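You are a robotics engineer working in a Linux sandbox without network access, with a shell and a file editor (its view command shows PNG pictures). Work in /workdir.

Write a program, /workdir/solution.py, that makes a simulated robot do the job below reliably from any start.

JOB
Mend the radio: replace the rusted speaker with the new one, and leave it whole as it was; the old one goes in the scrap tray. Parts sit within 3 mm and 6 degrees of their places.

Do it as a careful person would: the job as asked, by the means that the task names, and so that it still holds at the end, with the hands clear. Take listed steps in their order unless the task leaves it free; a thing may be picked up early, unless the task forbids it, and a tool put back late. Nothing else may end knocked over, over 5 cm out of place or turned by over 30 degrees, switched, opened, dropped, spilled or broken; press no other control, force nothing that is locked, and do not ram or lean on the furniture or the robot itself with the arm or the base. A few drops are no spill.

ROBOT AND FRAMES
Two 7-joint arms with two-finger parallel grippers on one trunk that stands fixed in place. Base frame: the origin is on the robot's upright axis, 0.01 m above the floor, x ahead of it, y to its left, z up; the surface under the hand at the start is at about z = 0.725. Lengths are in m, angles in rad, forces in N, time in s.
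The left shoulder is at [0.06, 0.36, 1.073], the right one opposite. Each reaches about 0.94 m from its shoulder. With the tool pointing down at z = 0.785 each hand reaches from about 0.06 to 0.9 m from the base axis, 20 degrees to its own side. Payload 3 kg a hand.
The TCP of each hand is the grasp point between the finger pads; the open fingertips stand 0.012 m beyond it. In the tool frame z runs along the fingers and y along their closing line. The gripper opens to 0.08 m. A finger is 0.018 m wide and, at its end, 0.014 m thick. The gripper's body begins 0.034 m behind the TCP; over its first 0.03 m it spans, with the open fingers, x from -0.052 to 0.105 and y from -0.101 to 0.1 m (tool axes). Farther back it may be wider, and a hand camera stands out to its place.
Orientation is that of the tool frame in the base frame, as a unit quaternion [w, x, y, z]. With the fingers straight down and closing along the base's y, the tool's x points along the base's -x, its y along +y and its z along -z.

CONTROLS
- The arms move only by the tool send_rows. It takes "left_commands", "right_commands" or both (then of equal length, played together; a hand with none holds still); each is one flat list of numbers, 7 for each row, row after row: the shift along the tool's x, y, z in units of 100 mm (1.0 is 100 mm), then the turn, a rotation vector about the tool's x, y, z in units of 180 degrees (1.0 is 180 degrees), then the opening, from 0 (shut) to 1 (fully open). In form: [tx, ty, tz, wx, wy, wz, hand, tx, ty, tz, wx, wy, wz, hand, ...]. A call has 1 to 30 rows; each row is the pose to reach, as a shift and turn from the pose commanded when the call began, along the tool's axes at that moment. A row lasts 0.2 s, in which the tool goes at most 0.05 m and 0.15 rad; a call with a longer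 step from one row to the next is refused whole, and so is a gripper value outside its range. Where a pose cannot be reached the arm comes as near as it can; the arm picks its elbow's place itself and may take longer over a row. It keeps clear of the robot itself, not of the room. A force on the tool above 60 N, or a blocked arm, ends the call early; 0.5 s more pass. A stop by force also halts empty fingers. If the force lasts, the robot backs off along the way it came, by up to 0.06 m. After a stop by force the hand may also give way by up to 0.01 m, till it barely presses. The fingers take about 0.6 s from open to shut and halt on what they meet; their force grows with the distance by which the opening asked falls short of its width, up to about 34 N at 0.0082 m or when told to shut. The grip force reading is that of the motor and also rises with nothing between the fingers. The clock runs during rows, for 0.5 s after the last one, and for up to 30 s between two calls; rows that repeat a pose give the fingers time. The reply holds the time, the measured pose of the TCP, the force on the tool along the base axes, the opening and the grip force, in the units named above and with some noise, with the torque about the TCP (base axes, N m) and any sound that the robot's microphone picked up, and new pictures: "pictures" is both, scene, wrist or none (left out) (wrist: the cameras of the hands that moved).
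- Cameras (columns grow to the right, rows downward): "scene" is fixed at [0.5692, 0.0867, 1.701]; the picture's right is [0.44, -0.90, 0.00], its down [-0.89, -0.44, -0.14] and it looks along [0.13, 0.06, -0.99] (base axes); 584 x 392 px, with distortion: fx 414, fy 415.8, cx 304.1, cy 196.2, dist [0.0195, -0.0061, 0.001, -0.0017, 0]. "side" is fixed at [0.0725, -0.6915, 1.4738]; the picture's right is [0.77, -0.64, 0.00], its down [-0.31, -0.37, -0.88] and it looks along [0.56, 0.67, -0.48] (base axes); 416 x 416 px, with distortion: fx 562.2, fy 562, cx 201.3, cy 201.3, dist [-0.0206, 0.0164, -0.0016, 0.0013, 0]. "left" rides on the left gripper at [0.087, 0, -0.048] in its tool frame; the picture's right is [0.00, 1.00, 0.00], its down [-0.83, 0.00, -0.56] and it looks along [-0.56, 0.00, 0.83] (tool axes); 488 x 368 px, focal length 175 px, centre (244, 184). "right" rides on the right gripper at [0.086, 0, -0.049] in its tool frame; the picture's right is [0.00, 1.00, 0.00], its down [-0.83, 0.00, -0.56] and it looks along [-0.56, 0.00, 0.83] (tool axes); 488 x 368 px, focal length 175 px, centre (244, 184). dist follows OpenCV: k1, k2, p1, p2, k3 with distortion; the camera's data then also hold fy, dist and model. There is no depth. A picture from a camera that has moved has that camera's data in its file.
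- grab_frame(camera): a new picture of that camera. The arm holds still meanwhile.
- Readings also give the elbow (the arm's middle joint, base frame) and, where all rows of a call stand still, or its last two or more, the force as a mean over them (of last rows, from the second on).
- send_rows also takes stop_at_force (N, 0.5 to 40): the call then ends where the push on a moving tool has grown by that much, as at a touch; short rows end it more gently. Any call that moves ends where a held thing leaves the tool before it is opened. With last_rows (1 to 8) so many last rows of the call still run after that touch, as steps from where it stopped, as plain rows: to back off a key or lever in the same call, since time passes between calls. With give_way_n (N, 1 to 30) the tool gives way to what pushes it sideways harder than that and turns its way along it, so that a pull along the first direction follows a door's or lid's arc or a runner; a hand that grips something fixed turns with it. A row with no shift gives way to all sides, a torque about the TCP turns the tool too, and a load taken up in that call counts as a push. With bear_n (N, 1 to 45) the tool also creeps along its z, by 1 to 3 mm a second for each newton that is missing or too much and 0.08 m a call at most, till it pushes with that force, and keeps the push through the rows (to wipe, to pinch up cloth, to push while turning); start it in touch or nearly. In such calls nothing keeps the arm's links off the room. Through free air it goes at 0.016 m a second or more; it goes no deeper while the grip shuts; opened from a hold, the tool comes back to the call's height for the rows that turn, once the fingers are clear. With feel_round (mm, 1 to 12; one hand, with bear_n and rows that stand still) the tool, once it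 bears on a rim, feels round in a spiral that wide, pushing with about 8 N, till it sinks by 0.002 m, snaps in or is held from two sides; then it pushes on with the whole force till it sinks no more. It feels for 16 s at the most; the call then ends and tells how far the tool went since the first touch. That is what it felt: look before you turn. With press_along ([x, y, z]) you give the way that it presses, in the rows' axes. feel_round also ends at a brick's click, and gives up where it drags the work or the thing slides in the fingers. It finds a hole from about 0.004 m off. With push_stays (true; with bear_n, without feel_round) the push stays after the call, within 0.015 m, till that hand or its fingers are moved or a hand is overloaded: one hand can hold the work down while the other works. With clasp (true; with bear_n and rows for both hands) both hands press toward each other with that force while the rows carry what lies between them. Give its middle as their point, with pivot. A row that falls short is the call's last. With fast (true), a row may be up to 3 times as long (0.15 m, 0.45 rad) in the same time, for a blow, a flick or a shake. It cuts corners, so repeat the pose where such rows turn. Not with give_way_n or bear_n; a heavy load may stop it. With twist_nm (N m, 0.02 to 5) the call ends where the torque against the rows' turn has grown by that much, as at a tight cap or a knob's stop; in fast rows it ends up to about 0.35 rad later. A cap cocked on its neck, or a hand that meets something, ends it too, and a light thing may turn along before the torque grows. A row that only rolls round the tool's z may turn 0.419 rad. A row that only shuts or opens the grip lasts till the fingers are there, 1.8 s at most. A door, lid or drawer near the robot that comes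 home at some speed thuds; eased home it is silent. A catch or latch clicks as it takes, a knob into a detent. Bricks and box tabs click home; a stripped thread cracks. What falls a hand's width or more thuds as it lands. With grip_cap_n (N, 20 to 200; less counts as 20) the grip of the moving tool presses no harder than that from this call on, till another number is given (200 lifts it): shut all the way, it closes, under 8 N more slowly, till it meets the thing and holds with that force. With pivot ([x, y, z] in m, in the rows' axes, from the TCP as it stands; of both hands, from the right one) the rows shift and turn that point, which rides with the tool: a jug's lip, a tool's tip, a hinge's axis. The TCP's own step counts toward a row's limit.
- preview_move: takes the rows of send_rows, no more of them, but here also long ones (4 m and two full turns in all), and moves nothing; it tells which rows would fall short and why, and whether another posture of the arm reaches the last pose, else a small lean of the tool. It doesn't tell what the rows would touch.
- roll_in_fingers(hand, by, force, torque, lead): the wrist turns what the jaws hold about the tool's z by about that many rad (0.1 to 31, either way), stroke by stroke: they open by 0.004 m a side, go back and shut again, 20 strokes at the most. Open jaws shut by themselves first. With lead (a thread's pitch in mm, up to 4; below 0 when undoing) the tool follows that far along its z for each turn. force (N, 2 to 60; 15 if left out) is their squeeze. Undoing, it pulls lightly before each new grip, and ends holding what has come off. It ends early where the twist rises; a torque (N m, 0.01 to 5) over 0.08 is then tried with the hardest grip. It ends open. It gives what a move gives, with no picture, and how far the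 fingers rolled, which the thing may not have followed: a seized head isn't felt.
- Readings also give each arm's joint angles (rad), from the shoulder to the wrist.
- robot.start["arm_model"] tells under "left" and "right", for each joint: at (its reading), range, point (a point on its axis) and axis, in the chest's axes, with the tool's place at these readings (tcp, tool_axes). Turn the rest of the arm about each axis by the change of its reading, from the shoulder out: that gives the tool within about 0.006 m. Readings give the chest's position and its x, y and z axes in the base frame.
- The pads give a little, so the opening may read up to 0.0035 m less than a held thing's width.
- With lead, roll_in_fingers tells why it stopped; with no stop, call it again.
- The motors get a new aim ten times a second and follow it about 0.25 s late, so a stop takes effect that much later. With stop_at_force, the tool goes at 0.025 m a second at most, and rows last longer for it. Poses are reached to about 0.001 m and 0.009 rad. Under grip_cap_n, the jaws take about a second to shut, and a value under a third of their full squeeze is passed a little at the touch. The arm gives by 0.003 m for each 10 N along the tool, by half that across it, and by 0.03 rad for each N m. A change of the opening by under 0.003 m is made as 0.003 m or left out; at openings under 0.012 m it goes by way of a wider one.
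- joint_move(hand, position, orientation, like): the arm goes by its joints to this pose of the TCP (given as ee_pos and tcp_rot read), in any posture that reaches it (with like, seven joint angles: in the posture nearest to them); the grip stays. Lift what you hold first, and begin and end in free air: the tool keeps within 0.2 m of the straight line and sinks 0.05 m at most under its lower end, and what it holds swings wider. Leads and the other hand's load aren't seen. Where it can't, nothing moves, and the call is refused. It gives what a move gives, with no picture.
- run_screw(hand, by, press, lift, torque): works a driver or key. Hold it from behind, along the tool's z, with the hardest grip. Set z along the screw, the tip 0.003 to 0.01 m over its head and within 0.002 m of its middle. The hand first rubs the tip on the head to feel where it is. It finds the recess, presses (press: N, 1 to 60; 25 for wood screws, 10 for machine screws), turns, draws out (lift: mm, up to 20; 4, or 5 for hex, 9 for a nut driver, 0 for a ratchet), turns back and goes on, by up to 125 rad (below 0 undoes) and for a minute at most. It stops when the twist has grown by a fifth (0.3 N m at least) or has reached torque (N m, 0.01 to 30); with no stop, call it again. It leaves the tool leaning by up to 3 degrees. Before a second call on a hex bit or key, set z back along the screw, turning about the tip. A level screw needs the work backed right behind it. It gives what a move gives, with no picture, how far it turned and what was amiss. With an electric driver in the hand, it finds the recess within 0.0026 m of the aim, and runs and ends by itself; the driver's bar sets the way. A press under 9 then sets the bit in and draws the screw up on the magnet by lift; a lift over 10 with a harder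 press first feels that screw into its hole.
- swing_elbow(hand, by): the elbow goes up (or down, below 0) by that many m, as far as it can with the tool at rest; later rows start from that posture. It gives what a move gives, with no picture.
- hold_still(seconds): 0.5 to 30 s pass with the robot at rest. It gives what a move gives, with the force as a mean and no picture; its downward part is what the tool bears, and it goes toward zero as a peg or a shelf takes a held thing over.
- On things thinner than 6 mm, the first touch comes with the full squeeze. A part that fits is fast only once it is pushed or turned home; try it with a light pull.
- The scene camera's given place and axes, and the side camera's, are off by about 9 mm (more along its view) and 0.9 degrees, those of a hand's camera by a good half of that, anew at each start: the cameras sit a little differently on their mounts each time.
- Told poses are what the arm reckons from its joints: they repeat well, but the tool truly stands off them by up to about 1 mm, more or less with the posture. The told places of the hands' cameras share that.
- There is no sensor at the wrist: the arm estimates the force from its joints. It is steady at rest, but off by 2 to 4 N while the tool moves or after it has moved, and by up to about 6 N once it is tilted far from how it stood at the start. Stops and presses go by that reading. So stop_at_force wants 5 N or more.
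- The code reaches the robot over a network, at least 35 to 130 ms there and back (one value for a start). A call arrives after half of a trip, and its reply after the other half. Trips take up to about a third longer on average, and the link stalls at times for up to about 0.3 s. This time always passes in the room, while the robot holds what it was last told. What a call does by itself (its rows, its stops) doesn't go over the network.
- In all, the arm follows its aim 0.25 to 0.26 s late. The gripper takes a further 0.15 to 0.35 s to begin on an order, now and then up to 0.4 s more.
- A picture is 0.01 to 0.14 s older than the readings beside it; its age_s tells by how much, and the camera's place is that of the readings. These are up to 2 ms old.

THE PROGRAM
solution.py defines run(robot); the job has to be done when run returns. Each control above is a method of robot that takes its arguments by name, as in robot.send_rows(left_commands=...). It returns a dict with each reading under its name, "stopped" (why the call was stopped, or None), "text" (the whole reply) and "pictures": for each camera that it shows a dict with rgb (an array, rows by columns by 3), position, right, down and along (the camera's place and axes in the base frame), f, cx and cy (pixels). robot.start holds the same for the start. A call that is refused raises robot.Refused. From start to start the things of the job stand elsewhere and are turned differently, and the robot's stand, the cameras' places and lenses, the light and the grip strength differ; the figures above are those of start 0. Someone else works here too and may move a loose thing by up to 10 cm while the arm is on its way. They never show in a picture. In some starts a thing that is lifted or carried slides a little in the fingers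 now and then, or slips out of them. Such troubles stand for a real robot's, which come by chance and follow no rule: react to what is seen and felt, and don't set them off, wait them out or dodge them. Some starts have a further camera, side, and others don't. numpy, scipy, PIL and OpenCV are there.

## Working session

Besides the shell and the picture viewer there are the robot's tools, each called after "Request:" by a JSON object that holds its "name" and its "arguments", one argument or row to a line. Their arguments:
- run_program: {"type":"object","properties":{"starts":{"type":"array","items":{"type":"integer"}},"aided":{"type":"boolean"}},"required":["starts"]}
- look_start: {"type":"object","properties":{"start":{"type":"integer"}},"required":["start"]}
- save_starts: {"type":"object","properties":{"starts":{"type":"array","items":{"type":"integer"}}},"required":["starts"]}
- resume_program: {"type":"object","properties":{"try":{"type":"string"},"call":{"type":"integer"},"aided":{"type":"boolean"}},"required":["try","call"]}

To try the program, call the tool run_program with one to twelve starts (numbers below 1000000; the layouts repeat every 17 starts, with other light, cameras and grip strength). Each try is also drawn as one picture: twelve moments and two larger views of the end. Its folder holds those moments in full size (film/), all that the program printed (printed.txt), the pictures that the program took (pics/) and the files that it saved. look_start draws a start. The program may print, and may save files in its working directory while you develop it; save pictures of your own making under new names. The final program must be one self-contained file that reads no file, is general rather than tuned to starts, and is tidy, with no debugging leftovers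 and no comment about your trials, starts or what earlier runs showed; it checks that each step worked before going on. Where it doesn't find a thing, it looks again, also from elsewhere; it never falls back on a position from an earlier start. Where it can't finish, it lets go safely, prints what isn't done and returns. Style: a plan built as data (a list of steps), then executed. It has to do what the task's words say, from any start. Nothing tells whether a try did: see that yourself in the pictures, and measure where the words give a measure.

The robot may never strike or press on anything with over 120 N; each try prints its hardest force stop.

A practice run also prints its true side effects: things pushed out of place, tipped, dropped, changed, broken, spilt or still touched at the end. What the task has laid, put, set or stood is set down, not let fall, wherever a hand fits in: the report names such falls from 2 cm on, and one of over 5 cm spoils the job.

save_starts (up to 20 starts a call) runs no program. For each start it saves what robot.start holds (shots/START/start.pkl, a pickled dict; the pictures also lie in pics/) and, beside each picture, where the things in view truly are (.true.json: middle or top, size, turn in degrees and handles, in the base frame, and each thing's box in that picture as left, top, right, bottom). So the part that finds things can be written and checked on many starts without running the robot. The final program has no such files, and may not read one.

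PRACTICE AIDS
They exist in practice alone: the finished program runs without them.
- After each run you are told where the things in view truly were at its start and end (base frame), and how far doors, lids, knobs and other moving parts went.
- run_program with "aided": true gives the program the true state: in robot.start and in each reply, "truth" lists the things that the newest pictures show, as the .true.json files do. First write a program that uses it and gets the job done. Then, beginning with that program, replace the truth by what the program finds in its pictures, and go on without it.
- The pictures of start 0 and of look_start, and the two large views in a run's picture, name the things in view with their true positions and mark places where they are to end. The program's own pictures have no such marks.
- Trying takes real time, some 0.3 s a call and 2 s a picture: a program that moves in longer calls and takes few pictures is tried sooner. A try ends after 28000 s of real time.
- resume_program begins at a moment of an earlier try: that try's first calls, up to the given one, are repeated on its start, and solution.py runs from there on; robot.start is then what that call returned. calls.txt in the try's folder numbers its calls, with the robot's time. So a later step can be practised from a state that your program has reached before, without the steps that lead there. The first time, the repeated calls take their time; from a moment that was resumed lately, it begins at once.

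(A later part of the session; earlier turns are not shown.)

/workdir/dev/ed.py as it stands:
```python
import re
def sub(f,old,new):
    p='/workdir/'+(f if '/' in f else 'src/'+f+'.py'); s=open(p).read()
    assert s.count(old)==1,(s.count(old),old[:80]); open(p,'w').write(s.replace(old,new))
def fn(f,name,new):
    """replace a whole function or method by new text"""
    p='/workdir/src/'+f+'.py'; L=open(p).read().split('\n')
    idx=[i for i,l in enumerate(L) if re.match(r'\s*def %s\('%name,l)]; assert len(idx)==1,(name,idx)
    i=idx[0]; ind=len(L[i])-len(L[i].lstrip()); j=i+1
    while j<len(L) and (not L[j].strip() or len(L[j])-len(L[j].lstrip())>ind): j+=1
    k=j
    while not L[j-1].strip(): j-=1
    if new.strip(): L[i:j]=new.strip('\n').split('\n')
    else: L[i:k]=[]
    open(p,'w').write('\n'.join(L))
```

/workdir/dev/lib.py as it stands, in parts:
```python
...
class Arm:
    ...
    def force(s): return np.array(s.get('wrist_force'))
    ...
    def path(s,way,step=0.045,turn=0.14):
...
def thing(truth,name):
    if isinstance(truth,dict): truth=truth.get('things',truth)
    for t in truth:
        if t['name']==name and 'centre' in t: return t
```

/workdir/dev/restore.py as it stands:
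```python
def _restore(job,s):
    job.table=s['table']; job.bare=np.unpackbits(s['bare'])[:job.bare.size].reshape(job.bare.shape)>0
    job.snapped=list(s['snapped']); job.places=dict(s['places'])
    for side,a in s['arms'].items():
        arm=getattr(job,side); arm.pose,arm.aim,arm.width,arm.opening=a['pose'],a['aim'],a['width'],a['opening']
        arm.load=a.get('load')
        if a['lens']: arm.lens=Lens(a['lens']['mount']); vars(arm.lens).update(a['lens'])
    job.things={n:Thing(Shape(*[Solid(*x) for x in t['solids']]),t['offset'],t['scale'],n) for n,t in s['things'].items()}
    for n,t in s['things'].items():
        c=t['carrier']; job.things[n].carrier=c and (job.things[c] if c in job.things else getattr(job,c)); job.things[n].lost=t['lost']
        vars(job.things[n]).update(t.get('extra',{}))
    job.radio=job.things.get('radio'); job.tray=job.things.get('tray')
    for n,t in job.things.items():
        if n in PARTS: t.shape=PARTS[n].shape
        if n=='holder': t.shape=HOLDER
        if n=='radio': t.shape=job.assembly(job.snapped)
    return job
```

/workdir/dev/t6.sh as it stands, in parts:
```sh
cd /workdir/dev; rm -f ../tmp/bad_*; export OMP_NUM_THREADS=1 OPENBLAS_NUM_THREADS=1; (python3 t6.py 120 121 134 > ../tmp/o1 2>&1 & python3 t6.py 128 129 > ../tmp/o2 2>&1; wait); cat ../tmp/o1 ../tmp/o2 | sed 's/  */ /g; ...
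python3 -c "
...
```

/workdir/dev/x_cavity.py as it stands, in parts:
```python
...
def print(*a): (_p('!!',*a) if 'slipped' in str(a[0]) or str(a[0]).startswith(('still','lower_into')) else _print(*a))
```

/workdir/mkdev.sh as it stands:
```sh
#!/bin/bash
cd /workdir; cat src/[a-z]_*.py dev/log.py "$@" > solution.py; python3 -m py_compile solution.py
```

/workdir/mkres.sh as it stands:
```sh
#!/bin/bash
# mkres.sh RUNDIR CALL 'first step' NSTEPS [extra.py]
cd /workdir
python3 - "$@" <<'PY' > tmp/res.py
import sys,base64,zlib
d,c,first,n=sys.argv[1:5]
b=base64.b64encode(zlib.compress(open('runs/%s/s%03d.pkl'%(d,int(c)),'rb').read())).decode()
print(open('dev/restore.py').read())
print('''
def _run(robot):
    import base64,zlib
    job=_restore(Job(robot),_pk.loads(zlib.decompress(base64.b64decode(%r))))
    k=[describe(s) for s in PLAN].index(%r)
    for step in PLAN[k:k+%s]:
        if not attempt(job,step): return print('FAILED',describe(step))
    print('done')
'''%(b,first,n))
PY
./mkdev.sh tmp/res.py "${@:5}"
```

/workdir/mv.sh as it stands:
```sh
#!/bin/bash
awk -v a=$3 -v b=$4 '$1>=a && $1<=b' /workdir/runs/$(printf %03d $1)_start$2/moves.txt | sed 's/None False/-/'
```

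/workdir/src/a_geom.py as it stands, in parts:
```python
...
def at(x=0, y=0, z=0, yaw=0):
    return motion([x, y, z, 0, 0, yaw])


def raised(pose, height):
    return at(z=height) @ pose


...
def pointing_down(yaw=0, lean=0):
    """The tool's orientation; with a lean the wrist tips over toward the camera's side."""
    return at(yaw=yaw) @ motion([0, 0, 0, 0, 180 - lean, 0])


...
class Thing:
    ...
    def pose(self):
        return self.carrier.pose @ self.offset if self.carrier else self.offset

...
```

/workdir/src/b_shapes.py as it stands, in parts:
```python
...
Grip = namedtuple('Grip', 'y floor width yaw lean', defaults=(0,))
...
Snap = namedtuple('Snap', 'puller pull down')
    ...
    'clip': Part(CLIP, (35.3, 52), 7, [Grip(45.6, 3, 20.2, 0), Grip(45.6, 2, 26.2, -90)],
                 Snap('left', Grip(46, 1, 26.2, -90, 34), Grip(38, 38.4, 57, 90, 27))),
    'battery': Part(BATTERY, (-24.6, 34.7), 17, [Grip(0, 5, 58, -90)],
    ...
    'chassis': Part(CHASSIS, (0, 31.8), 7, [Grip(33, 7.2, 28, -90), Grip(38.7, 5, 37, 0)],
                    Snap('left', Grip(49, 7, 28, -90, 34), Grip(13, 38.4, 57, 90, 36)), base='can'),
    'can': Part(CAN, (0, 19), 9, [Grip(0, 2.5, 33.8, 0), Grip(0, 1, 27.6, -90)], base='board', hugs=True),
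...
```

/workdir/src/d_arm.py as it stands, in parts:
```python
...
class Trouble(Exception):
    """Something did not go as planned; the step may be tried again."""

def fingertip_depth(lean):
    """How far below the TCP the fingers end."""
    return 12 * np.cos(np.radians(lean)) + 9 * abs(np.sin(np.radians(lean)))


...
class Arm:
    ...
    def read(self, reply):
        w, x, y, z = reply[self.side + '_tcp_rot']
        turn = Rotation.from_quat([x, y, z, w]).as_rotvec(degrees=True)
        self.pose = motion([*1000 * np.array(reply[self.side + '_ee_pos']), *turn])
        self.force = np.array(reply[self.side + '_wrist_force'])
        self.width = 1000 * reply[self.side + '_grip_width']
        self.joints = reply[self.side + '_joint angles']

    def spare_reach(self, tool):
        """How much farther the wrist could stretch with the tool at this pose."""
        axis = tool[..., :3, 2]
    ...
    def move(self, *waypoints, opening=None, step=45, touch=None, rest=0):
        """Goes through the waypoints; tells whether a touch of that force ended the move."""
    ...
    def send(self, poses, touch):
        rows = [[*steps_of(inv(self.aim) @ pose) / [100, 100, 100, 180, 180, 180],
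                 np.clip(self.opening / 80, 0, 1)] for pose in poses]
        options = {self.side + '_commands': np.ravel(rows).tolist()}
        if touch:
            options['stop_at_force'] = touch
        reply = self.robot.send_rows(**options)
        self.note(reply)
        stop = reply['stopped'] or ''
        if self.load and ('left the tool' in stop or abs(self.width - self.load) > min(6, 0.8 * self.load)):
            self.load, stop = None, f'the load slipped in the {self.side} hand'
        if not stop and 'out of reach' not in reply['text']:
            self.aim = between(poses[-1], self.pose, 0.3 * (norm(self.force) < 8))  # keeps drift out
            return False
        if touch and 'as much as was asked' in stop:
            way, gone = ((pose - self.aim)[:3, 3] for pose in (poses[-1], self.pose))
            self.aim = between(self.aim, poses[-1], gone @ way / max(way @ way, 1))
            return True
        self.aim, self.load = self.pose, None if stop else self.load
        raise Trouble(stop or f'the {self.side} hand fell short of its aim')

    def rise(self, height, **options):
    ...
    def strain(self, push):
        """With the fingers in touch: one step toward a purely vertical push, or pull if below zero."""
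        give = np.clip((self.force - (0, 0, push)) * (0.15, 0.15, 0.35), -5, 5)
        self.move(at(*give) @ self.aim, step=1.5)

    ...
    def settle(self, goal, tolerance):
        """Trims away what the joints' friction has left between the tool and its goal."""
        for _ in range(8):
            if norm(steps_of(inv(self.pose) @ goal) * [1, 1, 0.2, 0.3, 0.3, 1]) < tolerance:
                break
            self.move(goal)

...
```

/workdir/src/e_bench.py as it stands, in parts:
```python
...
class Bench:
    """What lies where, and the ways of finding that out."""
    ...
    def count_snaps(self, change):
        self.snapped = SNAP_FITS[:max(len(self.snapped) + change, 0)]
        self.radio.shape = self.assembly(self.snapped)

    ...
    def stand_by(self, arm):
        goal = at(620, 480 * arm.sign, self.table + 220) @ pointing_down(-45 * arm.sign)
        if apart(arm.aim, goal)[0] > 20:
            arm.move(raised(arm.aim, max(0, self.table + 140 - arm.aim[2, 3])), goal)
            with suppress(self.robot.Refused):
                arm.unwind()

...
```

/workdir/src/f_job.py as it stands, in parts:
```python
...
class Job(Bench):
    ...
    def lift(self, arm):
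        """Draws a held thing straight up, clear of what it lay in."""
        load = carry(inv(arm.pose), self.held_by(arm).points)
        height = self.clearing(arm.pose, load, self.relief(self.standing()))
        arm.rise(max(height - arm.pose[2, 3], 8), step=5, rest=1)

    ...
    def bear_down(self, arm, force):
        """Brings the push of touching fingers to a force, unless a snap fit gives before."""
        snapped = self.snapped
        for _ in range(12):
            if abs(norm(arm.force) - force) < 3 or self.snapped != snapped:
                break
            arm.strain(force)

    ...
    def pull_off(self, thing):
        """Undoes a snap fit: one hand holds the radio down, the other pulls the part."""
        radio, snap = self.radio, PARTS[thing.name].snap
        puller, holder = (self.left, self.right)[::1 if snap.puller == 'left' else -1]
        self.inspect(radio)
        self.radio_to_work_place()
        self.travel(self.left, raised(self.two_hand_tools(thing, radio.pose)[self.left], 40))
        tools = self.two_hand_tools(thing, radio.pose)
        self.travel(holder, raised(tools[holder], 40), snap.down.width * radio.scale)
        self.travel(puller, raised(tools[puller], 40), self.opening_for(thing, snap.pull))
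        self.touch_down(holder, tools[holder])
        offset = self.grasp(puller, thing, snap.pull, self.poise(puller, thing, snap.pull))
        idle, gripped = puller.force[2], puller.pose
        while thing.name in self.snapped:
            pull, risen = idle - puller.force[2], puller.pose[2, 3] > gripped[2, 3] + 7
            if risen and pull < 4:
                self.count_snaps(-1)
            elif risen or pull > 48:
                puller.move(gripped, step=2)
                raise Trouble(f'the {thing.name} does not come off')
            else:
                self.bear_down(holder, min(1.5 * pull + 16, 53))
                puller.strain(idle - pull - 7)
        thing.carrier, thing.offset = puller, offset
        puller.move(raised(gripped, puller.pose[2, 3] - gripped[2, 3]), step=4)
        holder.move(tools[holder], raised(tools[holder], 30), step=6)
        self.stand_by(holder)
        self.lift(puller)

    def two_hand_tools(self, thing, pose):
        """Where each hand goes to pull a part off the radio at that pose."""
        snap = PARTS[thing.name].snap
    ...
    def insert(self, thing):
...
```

```bash
cd /workdir && cut -c1-200 runs/042_start117/log.txt; ./mv.sh 42 117 44 60 | cut -c1-150; cat runs/*/log.txt | grep -h POP | awk '{print $3, -$4}' | sort -k1,1 -k2,2n | awk '{a[$1]=a[$1]" "int($2)} END{for(k in a) print k, a[k]}'
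```

```text
   0  == STEP take out chassis t=0 real 0 cpu 1
   2   track v1 radio True (701.1 87.8 734.4 y-6.8 t0.0) single [ 0.07 -0.32 -0.02  0.34] joint [ 0.08 -0.32  0.34] e0.53 c0.91 e0.70 c0.92 TRUE d[-0.2  0.9  0.2] yaw+0.2 tilt 0
   6    settle right 0 [ 0.19  0.31  0.34  0.03 -0.36  0.17] aim [ 0.13  0.22  0.24  0.02 -0.25  0.12] spare 75
   7   touch_down right dz 0.3
   9   settle left 0 [ 0.33 -0.65  0.22 -0.15  0.28 -0.17] aim [ 0.23 -0.45  0.15 -0.11  0.2  -0.12] spare 129
  11   grasp chassis left (49, 7, 28, -90, 34) dw -0.3 off [-0.14 -0.32  0.  ]
  31       text: ['heard: pop', 'stopped in row 2 (right hand): the force on the tool passed its limit at 60 N (the readings are from after the stop); the commanded pose is now the measured one']
  31  !! take out chassis: stopped in row 2 (right hand): the force on the tool passed its limit at 60 N (the readings are from after the stop); the commanded pose is now the measured one
  39  track v2 radio True (702.8 88.6 734.4 y-6.8 t0.0) single [ 1.61  0.37  0.01 -0.1 ] joint [ 1.62  0.98 -0.  ] e0.16 c0.54 e0.62 c0.80 TRUE d[0.5 1.7 0.2] yaw+0.2 tilt 0
  39  track v2 chassis True (701.4 87.3 764.4 y-7.6 t0.0) single [-1.33 -1.57  0.04 -0.7 ] joint [-1.28 -1.51 -0.77] e0.97 c0.84 e0.96 c0.87 TRUE d[-0.6  0.3 -1.2] yaw-0.6 tilt 0
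  41  settle left 0 [-0.15  0.19  0.64 -0.01 -0.16 -0.02] aim [-0.11  0.13  0.45 -0.01 -0.11 -0.02] spare 114
  42  still v3 radio True e0.64 c0.86 TRUE d[0.5 1.7 0.2] yaw+0.2 tilt 0
  44  grasp chassis left (33, 7.2, 28, -90, 0) dw -0.3 off [-0.07  0.08  0.42]
  45      text: ['stopped in row 9 (left hand): the held thing left the tool; the commanded pose is now the measured one']
  45  !! take out chassis: the load slipped in the left hand
  52   track v5 radio True (702.3 87.0 734.4 y-7.1 t0.0) single [-0.34 -1.7  -0.   -0.31] joint [-0.34 -1.67 -0.3 ] e0.69 c0.69 e0.74 c0.70 TRUE d[0.2 1.  0.2] yaw-0.1 tilt 0
  52   lie v6 chassis True c0.70 e0.96 g0.41 tilt 12 at [-1.  1. 43.] alt c0.64 t168 TRUE d[-0.4  0.4  1.4] yaw-0.4 tilt 13
  52  found chassis (702.0 90.3 768.2 y-7.4 t12.3) TRUE d[-0.4  0.4  1.4] yaw-0.4 tilt 13
  52  rests chassis False False
  52  rests chassis False False
  53  PINCH left chassis cost 7 (705.6 119.2 806.2 y-7.4 t12.3) w34.9 o48.9 d9.0
  54   settle left 0 [-0.07 -0.32  0.32  0.16  0.1   0.08] aim [-0.05 -0.22  0.22  0.11  0.07  0.05] spare 104
  56  pinched w34.2 [-0.36 -0.27  9.14]
  60   let_go chassis (748.9 536.3 734.4 y-6.5 t0.0) held at [-0.04 -0.2   1.95 -0.54 -0.05 -0.09] push 1.0
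  63   still v7 chassis True e1.00 c0.96 TRUE d[-0.1  1.3 -0.2] yaw+0.5 tilt 0
  63  track v7 chassis True (748.1 535.8 734.4 y-6.9 t0.0) single [-0.58 -0.5   0.16 -0.38] joint [-0.77 -0.54 -0.41] e0.66 c0.94 e1.00 c0.96 TRUE d[-0.9  0.8 -0.2] yaw+0.1 tilt 0
  69   track v9 radio False (702.3 87.0 734.4 y-7.1 t0.0) single [12. 12.  0. -6.] joint [-0. -0.  0.] e0.00 c0.15 e0.00 c0.15 TRUE d[1.2 0.  0.2] yaw-0.1 tilt 0
  69   lie v10 chassis True c0.80 e0.97 g0.45 tilt 0 at [-10. 451.  10.] alt c0.55 t180 TRUE d[-1.   0.3  0.4] yaw+0.2 tilt 0
  69  found chassis (748.0 535.3 735.0 y-6.8 t0.0) TRUE d[-1.   0.3  0.4] yaw+0.2 tilt 0
  69  rests chassis True False
  69  rests chassis True False
  69  !! done
44 left open_to 2 - aim (705.4 118.2 784.5 y-97.6 t0.1) pose (705.4 118.2 784.6 y-97.6 t0.2) F -1 0 1.2 w 26.1 j 0.2 0.8 0.2
46 left rise 4 - aim (705.4 118.3 854.6 y-97.6 t0.2) pose (705.3 118.7 855.0 y-97.6 t0.2) F -1 0 1.5 w 0.0 j 0.2 0.7 0.2
47 left travel 9 - aim (699.5 89.7 856.6 y-55.0 t6.0) pose (699.5 89.9 856.9 y-54.9 t5.9) F -0 -0 2.4 w 80.0 j 0.4 0.7 0.1
49 left travel 11 - aim (719.5 87.2 855.0 y0.0 t17.9) pose (719.2 87.1 855.2 y0.0 t17.8) F -1 -0 1.3 w 80.0 j 0.4 1.0 -0.0
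51 left travel 11 - aim (699.5 84.5 856.5 y55.0 t6.0) pose (699.4 84.1 856.4 y54.9 t6.1) F -1 -0 1.5 w 80.0 j 0.5 0.7 -0.2
53 left travel 12 - aim (704.0 107.5 859.9 y-7.5 t12.3) pose (703.8 107.4 859.8 y-7.5 t12.4) F -1 -1 0.9 w 49.0 j 0.5 0.7 -0.2
54 left close_on 11 8 False aim (705.5 118.6 809.2 y-7.4 t12.3) pose (705.5 118.8 809.5 y-7.4 t12.4) F -1 -1 1.1 w 49.0 j 0.5 0.8 -0.2
55 left advance 5 7 False aim (706.1 121.1 797.5 y-7.4 t12.4) pose (706.5 121.1 797.6 y-7.4 t12.4) F -2 1 0.6 w 49.0 j 0.5 0.8 -0.2
56 left open_to 2 - aim (706.1 121.0 797.4 y-7.4 t12.4) pose (706.2 120.8 797.2 y-7.4 t12.5) F -1 -0 -0.5 w 34.2 j 0.5 0.8 -0.2
57 left rise 7 - aim (706.0 121.3 826.0 y-7.4 t12.4) pose (705.9 121.8 825.8 y-7.4 t12.4) F -0 0 -0.6 w 34.2 j 0.5 0.8 -0.2
58 left travel 30 - aim (752.6 572.1 771.9 y-6.4 t1.0) pose (752.6 572.0 771.2 y-6.4 t1.0) F 0 0 -1.0 w 34.2 j -0.2 1.0 -0.1
59 left travel 2 - aim (752.6 572.1 772.2 y-6.4 t1.0) pose (752.4 571.9 772.1 y-6.4 t1.0) F -0 0 -1.2 w 34.2 j -0.2 1.0 -0.1
60 left rise 6 7 True aim (752.6 572.1 757.8 y-6.4 t1.0) pose (753.6 572.5 757.8 y-6.5 t0.9) F -2 -0 1.0 w 34.2 j -0.2 1.0 -0.1
clip  0 1 1 1 1 1 1 1 1 1 1 1 2 2 2 2 2 3 4 4 4 5 5 5 6 6 7 7 7 8 8 8 9 9 10 10 10 11 11 11 11 13 13 15 22 25 32 37
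battery  1 2 3 4 4 5 9 9 9 9 10 10 10 10 11 12 12 12 13 14 15 16 17 17 19 19 19 19 19 20 20 21 22 22 22 26 27 27 29 29 30 33 34 35 35
chassis  1 1 1 2 3 3 4 4 4 5 6 6 7 7 9 9 10 11 11 11 12 12 12 13 13 15 17 17 18 21 21 22 23 23 25 26 31 31 32 32 35 36 43
```

```bash
cd /workdir && cat > tmp/x1.py <<'EOF'

def run(robot):
    b=Bench(robot); L,R=b.left,b.right
    base=at(680,125,800)
    for (lp,zp,lh,zh) in ((34,53,27,38.4),(41,53,27,38.4),(41,53,30,38.4),(34,38.8,36,38.4),(36,38.8,39,38.4)):
        tp=base@at(0,0,zp+1+fingertip_depth(lp))@pointing_down(-90,lp)
        th=lambda g:base@at(0,-g,zh+fingertip_depth(lh))@pointing_down(90,lh)
        R.move(th(150),opening=57,rest=1); L.move(tp,opening=28,rest=1); L.settle(tp,0.6); R.move(th(48),rest=1); R.settle(th(48),0.6)
        try: r=R.move(th(10),step=2,touch=6)
        except Trouble as t: r=str(t)
        _bi.print(lp,lh,r,'gap %.1f'%(L.pose[1,3]-R.pose[1,3]),'left moved',(L.pose-tp)[:3,3],R.force,L.force)
        R.aim=R.pose
EOF
./mkdev.sh tmp/x1.py
```

```text
(no output)
```

Request:
{"name": "run_program", "arguments": {
  "starts": [126],
  "aided": true
}}

```text
start 126: the program ran to its end; ended at 69 s after 51 calls; force stops 0; side effects: none; picture: runs/043_start126/film.png
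truly, at the start (base frame, m): new speaker middle [0.752, -0.012, 0.747], turned -73.0 degrees; radio chassis middle [0.812, 0.209, 0.792], turned -92.0 degrees; flat battery pack middle [0.811, 0.183, 0.793], turned -92.0 degrees; belt clip middle [0.813, 0.246, 0.809], turned -92.0 degrees; scrap tray top [0.719, 0.432, 0.744], turned -92.0 degrees; scrap tray middle [0.719, 0.432, 0.751], turned -92.0 degrees
truly, at the end (base frame, m): new speaker middle [0.752, -0.012, 0.747], turned -73.0 degrees; radio chassis middle [0.812, 0.209, 0.792], turned -92.0 degrees; flat battery pack middle [0.811, 0.183, 0.793], turned -92.0 degrees; belt clip middle [0.813, 0.246, 0.809], turned -92.0 degrees; scrap tray top [0.719, 0.432, 0.744], turned -92.0 degrees; radio housing middle [0.812, 0.265, 0.779], turned -92.0 degrees; scrap tray middle [0.719, 0.432, 0.751], turned -92.0 degrees; log book middle [0.62, -0.275, 0.748], turned -88.0 degrees; radio service leaflet middle [1.103, 0.248, 0.868], turned -94.0 degrees
34 27 True gap 33.7 left moved [ 0.9   3.6  -0.18] [-1.2 -1.  -1.4] [ 0.6  0.6 -1.1]
41 27 True gap 24.3 left moved [0.6  3.1  0.84] [-0.7  1.  -1.7] [ 0.6  0.2 -1.8]
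41 30 True gap 20.7 left moved [0.9  3.1  0.54] [-0.5 -0.6 -0.4] [ 1.4  1.9 -0.6]
34 36 True gap 31.3 left moved [1.   3.1  0.62] [-1.6  0.1 -1.9] [-0.7  0.6 -1.3]
36 39 True gap 27.4 left moved [ 1.   1.8 -0.4] [-1.2 -1.6 -1.7] [ 1.2  0.6 -1.6]
```

```bash
cd /workdir && ./mv.sh 40 117 121 131 | cut -c1-150; cat runs/0[2-4]*/log.txt | grep -o "text: .*" | sed 's/[0-9.]\+/N/g' | sort | uniq -c | sort -rn | cut -c1-260 | head -30
```

```text
121 left strain 2 - aim (699.2 122.1 773.3 y-96.7 t40.0) pose (705.0 122.7 797.2 y-96.7 t40.1) F -4 -0 52.0 w 0.0 j -0.3 0.9 0.6
122 right strain 2 - aim (704.9 90.6 803.1 y83.3 t35.0) pose (701.7 91.1 788.0 y83.1 t35.0) F 3 -1 -30.3 w 53.4 j 0.3 1.1 0.4
125 left rise 6 - aim (706.0 122.7 854.4 y-96.7 t40.1) pose (705.9 122.8 854.4 y-96.7 t40.1) F -2 0 1.1 w 0.0 j -0.3 0.8 0.6
126 right rise 5 - aim (704.5 90.8 855.1 y83.3 t35.2) pose (704.3 90.5 856.8 y83.2 t35.2) F -0 0 -1.5 w 0.0 j 0.3 0.9 0.4
127 right stand_by 14 - aim (619.9 -479.6 954.7 y45.0 t0.0) pose (619.7 -478.6 955.5 y45.0 t0.1) F -0 0 -0.8 w 0.0 j -0.1 0.2 -0.1
128 left travel 9 - aim (698.7 65.2 854.9 y-96.7 t0.0) pose (698.7 65.1 854.9 y-96.7 t0.1) F -1 0 2.6 w 69.3 j 0.3 0.7 0.2
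130 left poise 1 - aim (698.3 65.8 854.8 y-98.0 t0.0) pose (697.8 66.1 854.6 y-97.9 t0.2) F -1 -0 2.2 w 69.3 j 0.3 0.7 0.2
131 left poise 12 9 False aim (698.5 65.6 799.7 y-98.0 t0.0) pose (698.6 65.5 800.1 y-97.9 t0.2) F -1 -0 2.4 w 69.3 j 0.3 0.8 0.2
    141 text: ['heard: pop']
     68 text: ['heard: snap']
     17 text: ['stopped in row N (left hand): the held thing left the tool; the commanded pose is now the measured one']
     14 text: ['left hand out of reach, approached as far as the arm can: row N (row N: the arm is stretched; short by N m and N rad)']
     12 text: ['left hand out of reach, approached as far as the arm can: row N (row N: the arm would meet the other arm; short by N m and N rad)']
     10 text: ['left hand out of reach, approached as far as the arm can: row N (row N: joint N, N at its end (N is at the shoulder); short by N m and N rad)']
      8 text: ['stopped in row N (right hand): the force on the tool passed its limit at N N (the readings are from after the stop); the commanded pose is now the measured one']
      6 text: ['stopped in row N (left hand): the force on the tool passed its limit at N N (the readings are from after the stop); the commanded pose is now the measured one']
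      6 text: ['heard: thud']
      5 text: ["stopped in row N (left hand): the force on the tool changed by as much as was asked (hand on the other arm); the commanded pose now lies on the row's line, as far along as the tool got"]
      3 text: ['stopped in row N (right hand): the held thing left the tool; the commanded pose is now the measured one']
      3 text: ['right hand out of reach, approached as far as the arm can: row N (row N: the arm is stretched; short by N m and N rad)']
      3 text: ['heard: pop', 'stopped in row N (right hand): the force on the tool passed its limit at N N (the readings are from after the stop); the commanded pose is now the measured one']
      2 text: ['stopped in row N (right hand): the force on the tool passed its limit at N N (the readings are from after the stop) (hand on the other arm); the commanded pose is now the measured one']
      2 text: ['heard: pop', 'stopped in row N (right hand): the held thing left the tool; the commanded pose is now the measured one']
      1 text: ['stopped in row N (left hand): the force on the tool passed its limit at N N (the readings are from after the stop) (hand on the other arm); the commanded pose is now the measured one']
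      1 text: ['left hand out of reach, approached as far as the arm can: row N (row N: joint N at its end (N is at the shoulder); short by N m and N rad)']
```

```bash
cd /workdir && cat > tmp/e.py <<'EOF'
import sys; sys.path.insert(0,'/workdir/dev')
from ed import *
sub('b_shapes',"Snap('left', Grip(46, 1, 26.2, -90, 34), Grip(38, 38.4, 57, 90, 27))","Snap('left', Grip(46, 1, 26.2, -90, 40), Grip(50, 38.4, 57, 90, 26))")
sub('b_shapes',"Snap('left', Grip(49, 7, 28, -90, 34), Grip(13, 38.4, 57, 90, 36))","Snap('left', Grip(49, 7, 28, -90, 36), Grip(16.5, 38.4, 57, 90, 36))")
sub('d_arm','''

def fingertip_depth''','''

class Overload(Trouble):
    """The robot stopped because the force on a hand passed its limit."""


def fingertip_depth''')
sub('d_arm','''        self.joints = reply[self.side + '_joint angles']
''','''        self.joints = reply[self.side + '_joint angles']
        if 'is now the measured one' in (reply.get('stopped') or ''):
            self.aim = self.pose
''')
sub('d_arm','''        self.aim, self.load = self.pose, None if stop else self.load
        raise Trouble(stop or f'the {self.side} hand fell short of its aim')
''','''        self.aim, self.load = self.pose, None if f'{self.side} hand' in stop else self.load
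        if 'passed its limit' in stop:
            raise Overload(stop)
        raise Trouble(stop or f'the {self.side} hand fell short of its aim')
''')
sub('d_arm','self.move(at(*give) @ self.aim, step=1.5)','self.move(at(*give) @ self.aim, step=1.5 if push > 0 else 8)')
sub('f_job','''        idle, gripped = puller.force[2], puller.pose
        while thing.name in self.snapped:
            pull, risen = idle - puller.force[2], puller.pose[2, 3] > gripped[2, 3] + 7
            if risen and pull < 4:
                self.count_snaps(-1)
            elif risen or pull > 48:
                puller.move(gripped, step=2)
                raise Trouble(f'the {thing.name} does not come off')
            else:
                self.bear_down(holder, min(1.5 * pull + 16, 53))
                puller.strain(idle - pull - 7)
        thing.carrier, thing.offset = puller, offset
        puller.move(raised(gripped, puller.pose[2, 3] - gripped[2, 3]), step=4)
        holder.move(tools[holder], raised(tools[holder], 30), step=6)
        self.stand_by(holder)
        self.lift(puller)
''','''        idle, gripped = puller.force[2], puller.pose
        for more in np.arange(7, 16, 0.5):
            pull, risen = idle - puller.force[2], puller.pose[2, 3] > gripped[2, 3] + 7
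            if risen or pull > 48 or thing.name not in self.snapped:
                break
            with suppress(Overload):
                self.bear_down(holder, min(1.5 * pull + 16, 53))
                puller.strain(idle - pull - more)
        if thing.name in self.snapped and risen and pull < 4:
            self.count_snaps(-1)
        if thing.name in self.snapped or not puller.load:
            puller.move(gripped, step=2)
            raise Trouble(f'the {thing.name} does not come off')
        thing.carrier, thing.offset = puller, offset
        puller.move(raised(gripped, puller.pose[2, 3] - gripped[2, 3]), step=4)
        holder.move(tools[holder], tools[holder] @ at(z=-35), step=6)
        self.stand_by(holder)
        self.lift(puller)
''')
EOF
python3 tmp/e.py; ./mkres.sh 040_start117 140 'take out chassis' 1; grep STEP runs/040_start126/log.txt | head -8
```

```text
   0  == STEP survey t=0 real 0 cpu 0
  31  == STEP choose places t=50 real 46 cpu 8
  31  == STEP make handy new speaker t=50 real 47 cpu 9
  45  == STEP radio to work place t=80 real 67 cpu 10
  59  == STEP measure again t=106 real 91 cpu 11
  67  == STEP take out clip t=117 real 100 cpu 12
 133  == STEP take out battery t=230 real 202 cpu 22
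 171  == STEP take out chassis t=295 real 293 cpu 23
```

Request:
{"name": "resume_program", "arguments": {
  "try": "040_start117",
  "call": 140,
  "aided": true
}}

```text
start 117: the program ran to its end; ended at 307 s after 40 calls; force stops 0; side effects: mend case was pushed out of place; picture: runs/044_start117/film.png
truly, at the start (base frame, m): new speaker middle [0.735, -0.078, 0.741], turned -118.0 degrees; radio chassis middle [0.815, 0.149, 0.781], turned -96.0 degrees; flat battery pack middle [0.813, 0.126, 0.783], turned -96.0 degrees; belt clip middle [0.819, 0.183, 0.797], turned -96.0 degrees; scrap tray top [0.739, 0.379, 0.738], turned -96.0 degrees; log book middle [0.589, -0.319, 0.743], turned -92.0 degrees
truly, at the end (base frame, m): new speaker middle [0.596, -0.129, 0.741], turned -118.0 degrees; circuit board middle [0.701, 0.088, 0.756], turned -97.0 degrees; shield can middle [0.701, 0.088, 0.757], turned -97.0 degrees; radio chassis middle [0.669, 0.536, 0.744], turned -96.0 degrees; flat battery pack middle [0.652, -0.05, 0.742], turned -95.0 degrees; belt clip middle [0.621, 0.191, 0.74], turned -96.0 degrees; scrap tray top [0.739, 0.379, 0.738], turned -96.0 degrees; scrap tray middle [0.739, 0.379, 0.745], turned -96.0 degrees; yellow t-shirt middle [0.764, -0.468, 0.739], its own corners (two of the hem, then the upper outer ends) [[1.003, -0.213, 0.736], [0.95, -0.708, 0.736], [0.601, -0.82, 0.737], [0.942, -0.188, 0.737]], the middle of its top edge [0.888, -0.569, 0.74], 61% lying open; log book middle [0.589, -0.319, 0.743], turned -92.0 degrees; torch middle [0.742, -0.818, 0.783], turned -96.0 degrees
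[40] done
calls 40 pics 2 sim 307 real 64
```

```bash
cd /workdir && ./mv.sh 44 117 20 45 | cut -c1-150
```

```text
20 right strain 2 - aim (700.1 100.1 767.5 y83.1 t36.2) pose (703.4 101.3 785.6 y83.0 t36.4) F -6 -2 31.1 w 53.4 j 0.2 1.1 0.5
21 left strain 1 - aim (707.6 133.7 794.0 y-97.0 t35.9) pose (706.6 133.9 787.1 y-96.9 t35.7) F 5 -2 -14.0 w 26.1 j -0.2 0.9 0.6
22 right strain 3 - aim (699.2 99.9 764.7 y83.1 t36.2) pose (703.3 101.3 785.6 y83.2 t36.5) F -4 -1 33.8 w 53.4 j 0.2 1.1 0.5
23 right strain 2 - aim (698.6 99.7 762.7 y83.1 t36.2) pose (703.3 101.3 785.6 y83.1 t36.6) F -2 1 36.5 w 53.4 j 0.2 1.1 0.5
24 left strain 1 - aim (708.3 133.5 797.0 y-97.0 t35.9) pose (706.3 133.9 787.1 y-96.8 t35.8) F 5 -0 -19.9 w 26.1 j -0.2 0.9 0.6
25 right strain 3 - aim (698.1 99.7 758.7 y83.1 t36.2) pose (703.2 101.1 785.4 y83.1 t36.7) F -6 -1 43.7 w 53.4 j 0.2 1.1 0.5
26 right strain 2 - aim (697.3 99.6 757.1 y83.1 t36.2) pose (703.1 101.1 785.4 y83.1 t36.8) F -3 -0 46.2 w 53.4 j 0.2 1.1 0.5
27 left strain 1 - aim (709.1 133.5 800.0 y-97.0 t35.9) pose (706.3 133.9 787.1 y-96.9 t35.7) F 4 0 -26.0 w 26.1 j -0.2 0.9 0.6
28 right strain 2 - aim (696.7 99.5 754.9 y83.1 t36.2) pose (703.1 101.0 785.4 y83.1 t36.8) F -5 -1 49.9 w 53.4 j 0.2 1.1 0.5
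29 left strain 1 - aim (709.7 133.5 803.3 y-97.0 t35.9) pose (706.0 134.0 787.1 y-96.9 t35.7) F 6 0 -34.7 w 26.1 j -0.2 0.9 0.6
30 left strain 1 - aim (710.6 133.5 806.8 y-97.0 t35.9) pose (706.3 132.8 794.4 y-97.2 t35.7) F -3 2 -33.0 w 26.4 j -0.3 0.9 0.6
31 left pull_off 4 - aim (706.7 133.8 794.4 y-97.0 t35.9) pose (706.8 132.5 794.2 y-97.4 t36.0) F -1 0 -9.8 w 26.1 j -0.3 0.9 0.6
32 right pull_off 12 - aim (700.3 81.2 814.4 y83.1 t35.9) pose (700.0 81.1 813.0 y83.1 t35.8) F -0 -2 -1.5 w 53.4 j 0.2 1.0 0.5
33 right stand_by 15 - aim (620.2 -479.5 954.6 y44.9 t0.0) pose (620.8 -478.4 955.2 y44.8 t0.1) F 0 -0 -2.1 w 53.4 j -0.2 0.2 -0.0
34 left rise 8 - aim (706.7 133.9 824.6 y-97.0 t35.9) pose (706.8 134.3 824.7 y-97.0 t36.0) F -1 2 0.0 w 26.1 j -0.3 0.9 0.6
35 left travel 30 - aim (674.3 550.0 791.1 y-96.5 t35.9) pose (673.7 549.9 791.4 y-96.5 t35.9) F -1 1 0.7 w 26.1 j -0.8 0.9 0.4
36 left travel 4 - aim (673.0 581.8 773.1 y-96.5 t35.9) pose (672.5 581.9 773.4 y-96.5 t35.9) F -1 0 1.8 w 26.1 j -0.8 1.0 0.4
37 left rise 6 7 True aim (673.0 581.8 758.4 y-96.5 t35.9) pose (672.8 582.4 758.4 y-96.6 t36.5) F -1 1 3.1 w 26.1 j -0.8 1.0 0.4
38 left open_to 2 - aim (673.0 582.0 758.4 y-96.5 t35.9) pose (672.9 582.3 758.3 y-96.7 t35.9) F -2 1 1.9 w 42.0 j -0.8 1.0 0.4
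39 left advance 6 - aim (676.0 608.1 795.0 y-96.6 t35.9) pose (675.8 608.1 795.3 y-96.7 t35.8) F -2 1 1.6 w 42.0 j -0.8 1.0 0.4
```

```bash
cd /workdir && ./mkres.sh 040_start126 67 'take out clip' 2
```

```text
(no output)
```

Request:
{"name": "resume_program", "arguments": {
  "try": "040_start126",
  "call": 67,
  "aided": true
}}

```text
start 126: the program ran to its end; ended at 244 s after 78 calls; force stops 0; side effects: mend case was pushed out of place; picture: runs/045_start126/film.png
truly, at the start (base frame, m): new speaker middle [0.752, -0.012, 0.747], turned -73.0 degrees; radio chassis middle [0.812, 0.209, 0.792], turned -92.0 degrees; flat battery pack middle [0.811, 0.183, 0.793], turned -92.0 degrees; belt clip middle [0.813, 0.246, 0.809], turned -92.0 degrees; scrap tray top [0.719, 0.432, 0.744], turned -92.0 degrees; scrap tray middle [0.719, 0.432, 0.751], turned -92.0 degrees
truly, at the end (base frame, m): new speaker middle [0.636, -0.12, 0.747], turned -74.0 degrees; radio chassis middle [0.675, 0.122, 0.783], turned -93.0 degrees; flat battery pack middle [0.716, -0.031, 0.749], turned -92.0 degrees; belt clip middle [0.621, 0.377, 0.746], turned -92.0 degrees; scrap tray top [0.719, 0.432, 0.744], turned -92.0 degrees; radio housing middle [0.676, 0.177, 0.771], turned -93.0 degrees; scrap tray middle [0.719, 0.432, 0.751], turned -92.0 degrees; log book middle [0.62, -0.275, 0.748], turned -88.0 degrees; yellow t-shirt middle [0.806, -0.41, 0.745], its own corners (two of the hem, then the upper outer ends) [[1.026, -0.139, 0.742], [1.009, -0.636, 0.742], [0.669, -0.773, 0.742], [0.963, -0.118, 0.742]], the middle of its top edge [0.936, -0.502, 0.746], 61% lying open
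[78] done
calls 78 pics 4 sim 244 real 155
```

```bash
cd /workdir && grep -B5 -A2 "pull_off" runs/045_start126/moves.txt | cut -c1-150; sed -i 's/min(1.5 \* pull + 16, 53)/min(1.5 * pull + 16, 40)/' solution.py
```

```text
27 right strain 3 None False aim (671.4 171.1 762.2 y87.2 t26.0) pose (678.3 173.5 794.9 y87.2 t27.2) F -4 -1 46.3 w 59.4 j 0.5 1.1 0.2
28 right strain 2 None False aim (670.8 171.0 760.4 y87.2 t26.0) pose (678.3 173.5 794.9 y87.2 t27.1) F -3 -1 48.8 w 59.4 j 0.5 1.1 0.2
29 left strain 1 None False aim (682.1 207.1 825.0 y-92.6 t40.1) pose (678.9 206.2 811.6 y-92.5 t40.1) F 4 1 -33.4 w 26.8 j -0.4 0.8 0.6
30 right strain 2 None False aim (670.2 170.8 759.0 y87.2 t26.0) pose (678.1 173.5 794.9 y87.3 t27.3) F -4 -2 50.6 w 59.4 j 0.5 1.1 0.2
31 left strain 1 None False aim (682.6 207.4 828.3 y-92.6 t40.1) pose (682.5 207.4 828.1 y-92.6 t40.1) F -0 1 -0.6 w 26.8 j -0.4 0.8 0.6
32 left pull_off 1 None False aim (679.7 205.6 828.3 y-92.5 t40.1) pose (679.4 205.5 828.9 y-92.6 t40.1) F 0 1 -1.1 w 26.8 j -0.4 0.8 0.6
33 right pull_off 13 None False aim (677.5 158.7 827.9 y87.2 t26.0) pose (678.0 158.2 827.6 y87.1 t26.1) F 0 0 -1.2 w 59.2 j 0.5 1.0 0.2
34 right stand_by 17 None False aim (620.3 -480.1 961.0 y45.1 t0.0) pose (621.1 -480.3 961.6 y45.2 t0.1) F -1 1 0.9 w 59.2 j 0.1 0.2 -0.3
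35 left rise 3 None False aim (679.7 205.5 836.3 y-92.5 t40.1) pose (679.6 205.1 836.2 y-92.5 t40.1) F 0 0 -2.6 w 26.8 j -0.4 0.7 0.6
--
65 left strain 3 None False aim (672.5 156.4 787.9 y-92.7 t40.0) pose (676.7 155.6 808.7 y-93.0 t40.3) F -6 -0 46.9 w 0.0 j -0.5 0.9 0.7
66 right strain 1 None False aim (678.5 125.6 813.9 y87.4 t34.9) pose (675.3 123.9 797.9 y87.3 t34.7) F 3 0 -27.1 w 58.8 j 0.4 1.0 0.3
67 left strain 2 None False aim (671.6 156.4 785.8 y-92.7 t40.0) pose (676.7 155.6 808.7 y-93.0 t40.3) F -4 -1 50.6 w 0.0 j -0.5 0.9 0.7
68 right strain 1 None False aim (678.9 125.6 817.5 y87.4 t34.9) pose (675.1 124.0 798.0 y87.3 t34.7) F 5 1 -32.0 w 58.8 j 0.4 1.0 0.3
69 right strain 1 None False aim (679.7 125.7 821.6 y87.4 t35.0) pose (679.9 125.3 822.6 y87.4 t35.2) F -2 0 -2.6 w 58.8 j 0.4 1.0 0.3
70 right pull_off 2 None False aim (675.3 124.3 822.7 y87.5 t35.0) pose (675.0 124.4 822.9 y87.4 t35.2) F -2 0 -1.6 w 58.8 j 0.4 1.0 0.3
71 left pull_off 11 None False aim (678.3 178.2 837.7 y-92.7 t40.0) pose (678.3 178.1 837.8 y-92.7 t40.1) F 1 1 -2.6 w 0.0 j -0.5 0.8 0.7
72 left stand_by 9 None False aim (619.8 480.1 960.8 y-44.9 t0.1) pose (619.4 480.2 961.0 y-44.6 t0.3) F 1 0 -0.9 w 0.0 j -0.5 0.2 0.3
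73 right rise 3 None False aim (675.1 124.2 830.6 y87.4 t35.0) pose (674.7 123.9 830.5 y87.3 t35.1) F -1 0 -0.8 w 58.8 j 0.4 0.9 0.3
```

Request:
{"name": "resume_program", "arguments": {
  "try": "040_start126",
  "call": 67,
  "aided": true
}}

```text
start 126: the program ran to its end; ended at 235 s after 71 calls; force stops 1, the hardest at 70 N; side effects: mend case was pushed out of place; picture: runs/046_start126/film.png
truly, at the start (base frame, m): new speaker middle [0.752, -0.012, 0.747], turned -73.0 degrees; radio chassis middle [0.812, 0.209, 0.792], turned -92.0 degrees; flat battery pack middle [0.811, 0.183, 0.793], turned -92.0 degrees; belt clip middle [0.813, 0.246, 0.809], turned -92.0 degrees; scrap tray top [0.719, 0.432, 0.744], turned -92.0 degrees; scrap tray middle [0.719, 0.432, 0.751], turned -92.0 degrees
truly, at the end (base frame, m): new speaker middle [0.636, -0.12, 0.747], turned -74.0 degrees; radio chassis middle [0.675, 0.122, 0.783], turned -93.0 degrees; flat battery pack middle [0.716, -0.031, 0.749], turned -92.0 degrees; belt clip middle [0.619, 0.377, 0.746], turned -92.0 degrees; radio housing middle [0.677, 0.178, 0.771], turned -93.0 degrees; scrap tray middle [0.719, 0.432, 0.751], turned -92.0 degrees; log book middle [0.62, -0.275, 0.748], turned -88.0 degrees; yellow t-shirt middle [0.806, -0.41, 0.745], its own corners (two of the hem, then the upper outer ends) [[1.026, -0.139, 0.742], [1.009, -0.636, 0.742], [0.669, -0.773, 0.742], [0.963, -0.118, 0.742]], the middle of its top edge [0.936, -0.502, 0.746], 61% lying open
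[71] done
calls 71 pics 4 sim 235 real 152
```

```bash
cd /workdir && grep -B5 -A2 "pull_off" runs/046_start126/moves.txt | cut -c1-150
```

```text
23 left strain 1 None False aim (681.2 206.6 819.0 y-92.5 t40.0) pose (680.1 206.3 812.1 y-92.3 t39.9) F 6 2 -21.0 w 26.8 j -0.4 0.8 0.6
24 right strain 2 None False aim (674.3 171.1 770.4 y87.2 t26.0) pose (678.9 174.1 794.9 y87.2 t26.7) F -4 -2 34.6 w 59.2 j 0.6 1.1 0.2
25 right strain 2 None False aim (673.7 170.8 768.5 y87.2 t26.0) pose (678.8 174.0 794.9 y87.2 t26.8) F -4 -1 37.3 w 59.2 j 0.6 1.1 0.2
26 left strain 1 None False aim (682.0 207.0 821.9 y-92.5 t40.0) pose (679.9 206.3 812.2 y-92.3 t39.9) F 5 1 -27.3 w 26.8 j -0.4 0.8 0.6
27 left strain 1 None False aim (682.8 207.2 825.0 y-92.5 t40.0) pose (679.9 206.1 812.4 y-92.4 t39.9) F 5 2 -33.5 w 26.8 j -0.4 0.8 0.6
29 left pull_off 1 None False aim (679.8 205.8 815.8 y-92.4 t40.0) pose (680.0 205.5 815.2 y-92.5 t39.9) F 0 -0 -1.8 w 26.8 j -0.4 0.8 0.6
30 right pull_off 7 None False aim (677.5 158.9 827.9 y87.3 t26.1) pose (677.7 159.0 827.7 y87.3 t26.2) F 0 -1 0.8 w 59.2 j 0.5 1.0 0.2
31 right stand_by 17 None False aim (620.1 -479.9 960.9 y45.0 t0.1) pose (620.2 -479.5 961.5 y45.0 t0.3) F 0 0 0.2 w 59.2 j 0.1 0.2 -0.4
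32 left rise 5 None False aim (679.7 205.7 832.0 y-92.5 t40.0) pose (679.4 205.5 831.1 y-92.5 t39.9) F -0 0 -2.7 w 26.8 j -0.4 0.7 0.6
--
58 left strain 2 None False aim (674.3 156.6 791.9 y-93.8 t40.0) pose (677.5 155.6 808.8 y-94.1 t40.3) F -4 -1 37.8 w 0.0 j -0.4 0.9 0.7
59 right strain 1 None False aim (677.6 125.0 810.8 y86.0 t34.7) pose (675.3 124.4 797.9 y85.8 t34.7) F 5 1 -25.3 w 58.8 j 0.4 1.0 0.3
60 right strain 1 None False aim (678.3 125.1 814.1 y86.0 t34.7) pose (675.3 124.6 798.1 y85.8 t34.5) F 4 1 -29.4 w 58.8 j 0.4 1.0 0.3
61 right strain 1 None False aim (678.9 125.3 817.6 y86.0 t34.7) pose (675.0 125.0 798.6 y85.9 t34.1) F 6 3 -34.0 w 58.8 j 0.4 1.0 0.3
62 right strain 1 None False aim (679.6 125.7 821.4 y86.0 t34.8) pose (679.4 125.7 821.6 y86.0 t34.8) F -2 0 0.1 w 59.0 j 0.4 1.0 0.3
63 right pull_off 2 None False aim (675.5 124.4 821.6 y86.0 t34.7) pose (675.6 124.7 821.7 y86.0 t34.7) F -2 0 -0.5 w 59.0 j 0.4 1.0 0.3
64 left pull_off 10 None False aim (678.7 178.6 837.5 y-93.9 t40.0) pose (678.6 178.6 837.3 y-94.0 t40.1) F -1 0 -2.0 w 0.0 j -0.5 0.8 0.7
65 left stand_by 9 None False aim (620.1 480.1 961.1 y-45.0 t0.0) pose (620.4 480.2 961.9 y-44.9 t0.2) F -0 -2 -1.5 w 0.0 j -0.5 0.2 0.3
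66 right rise 3 None False aim (675.4 124.4 829.7 y86.0 t34.7) pose (675.1 124.5 830.0 y86.0 t34.8) F -1 -0 -1.6 w 59.0 j 0.4 0.9 0.3
```

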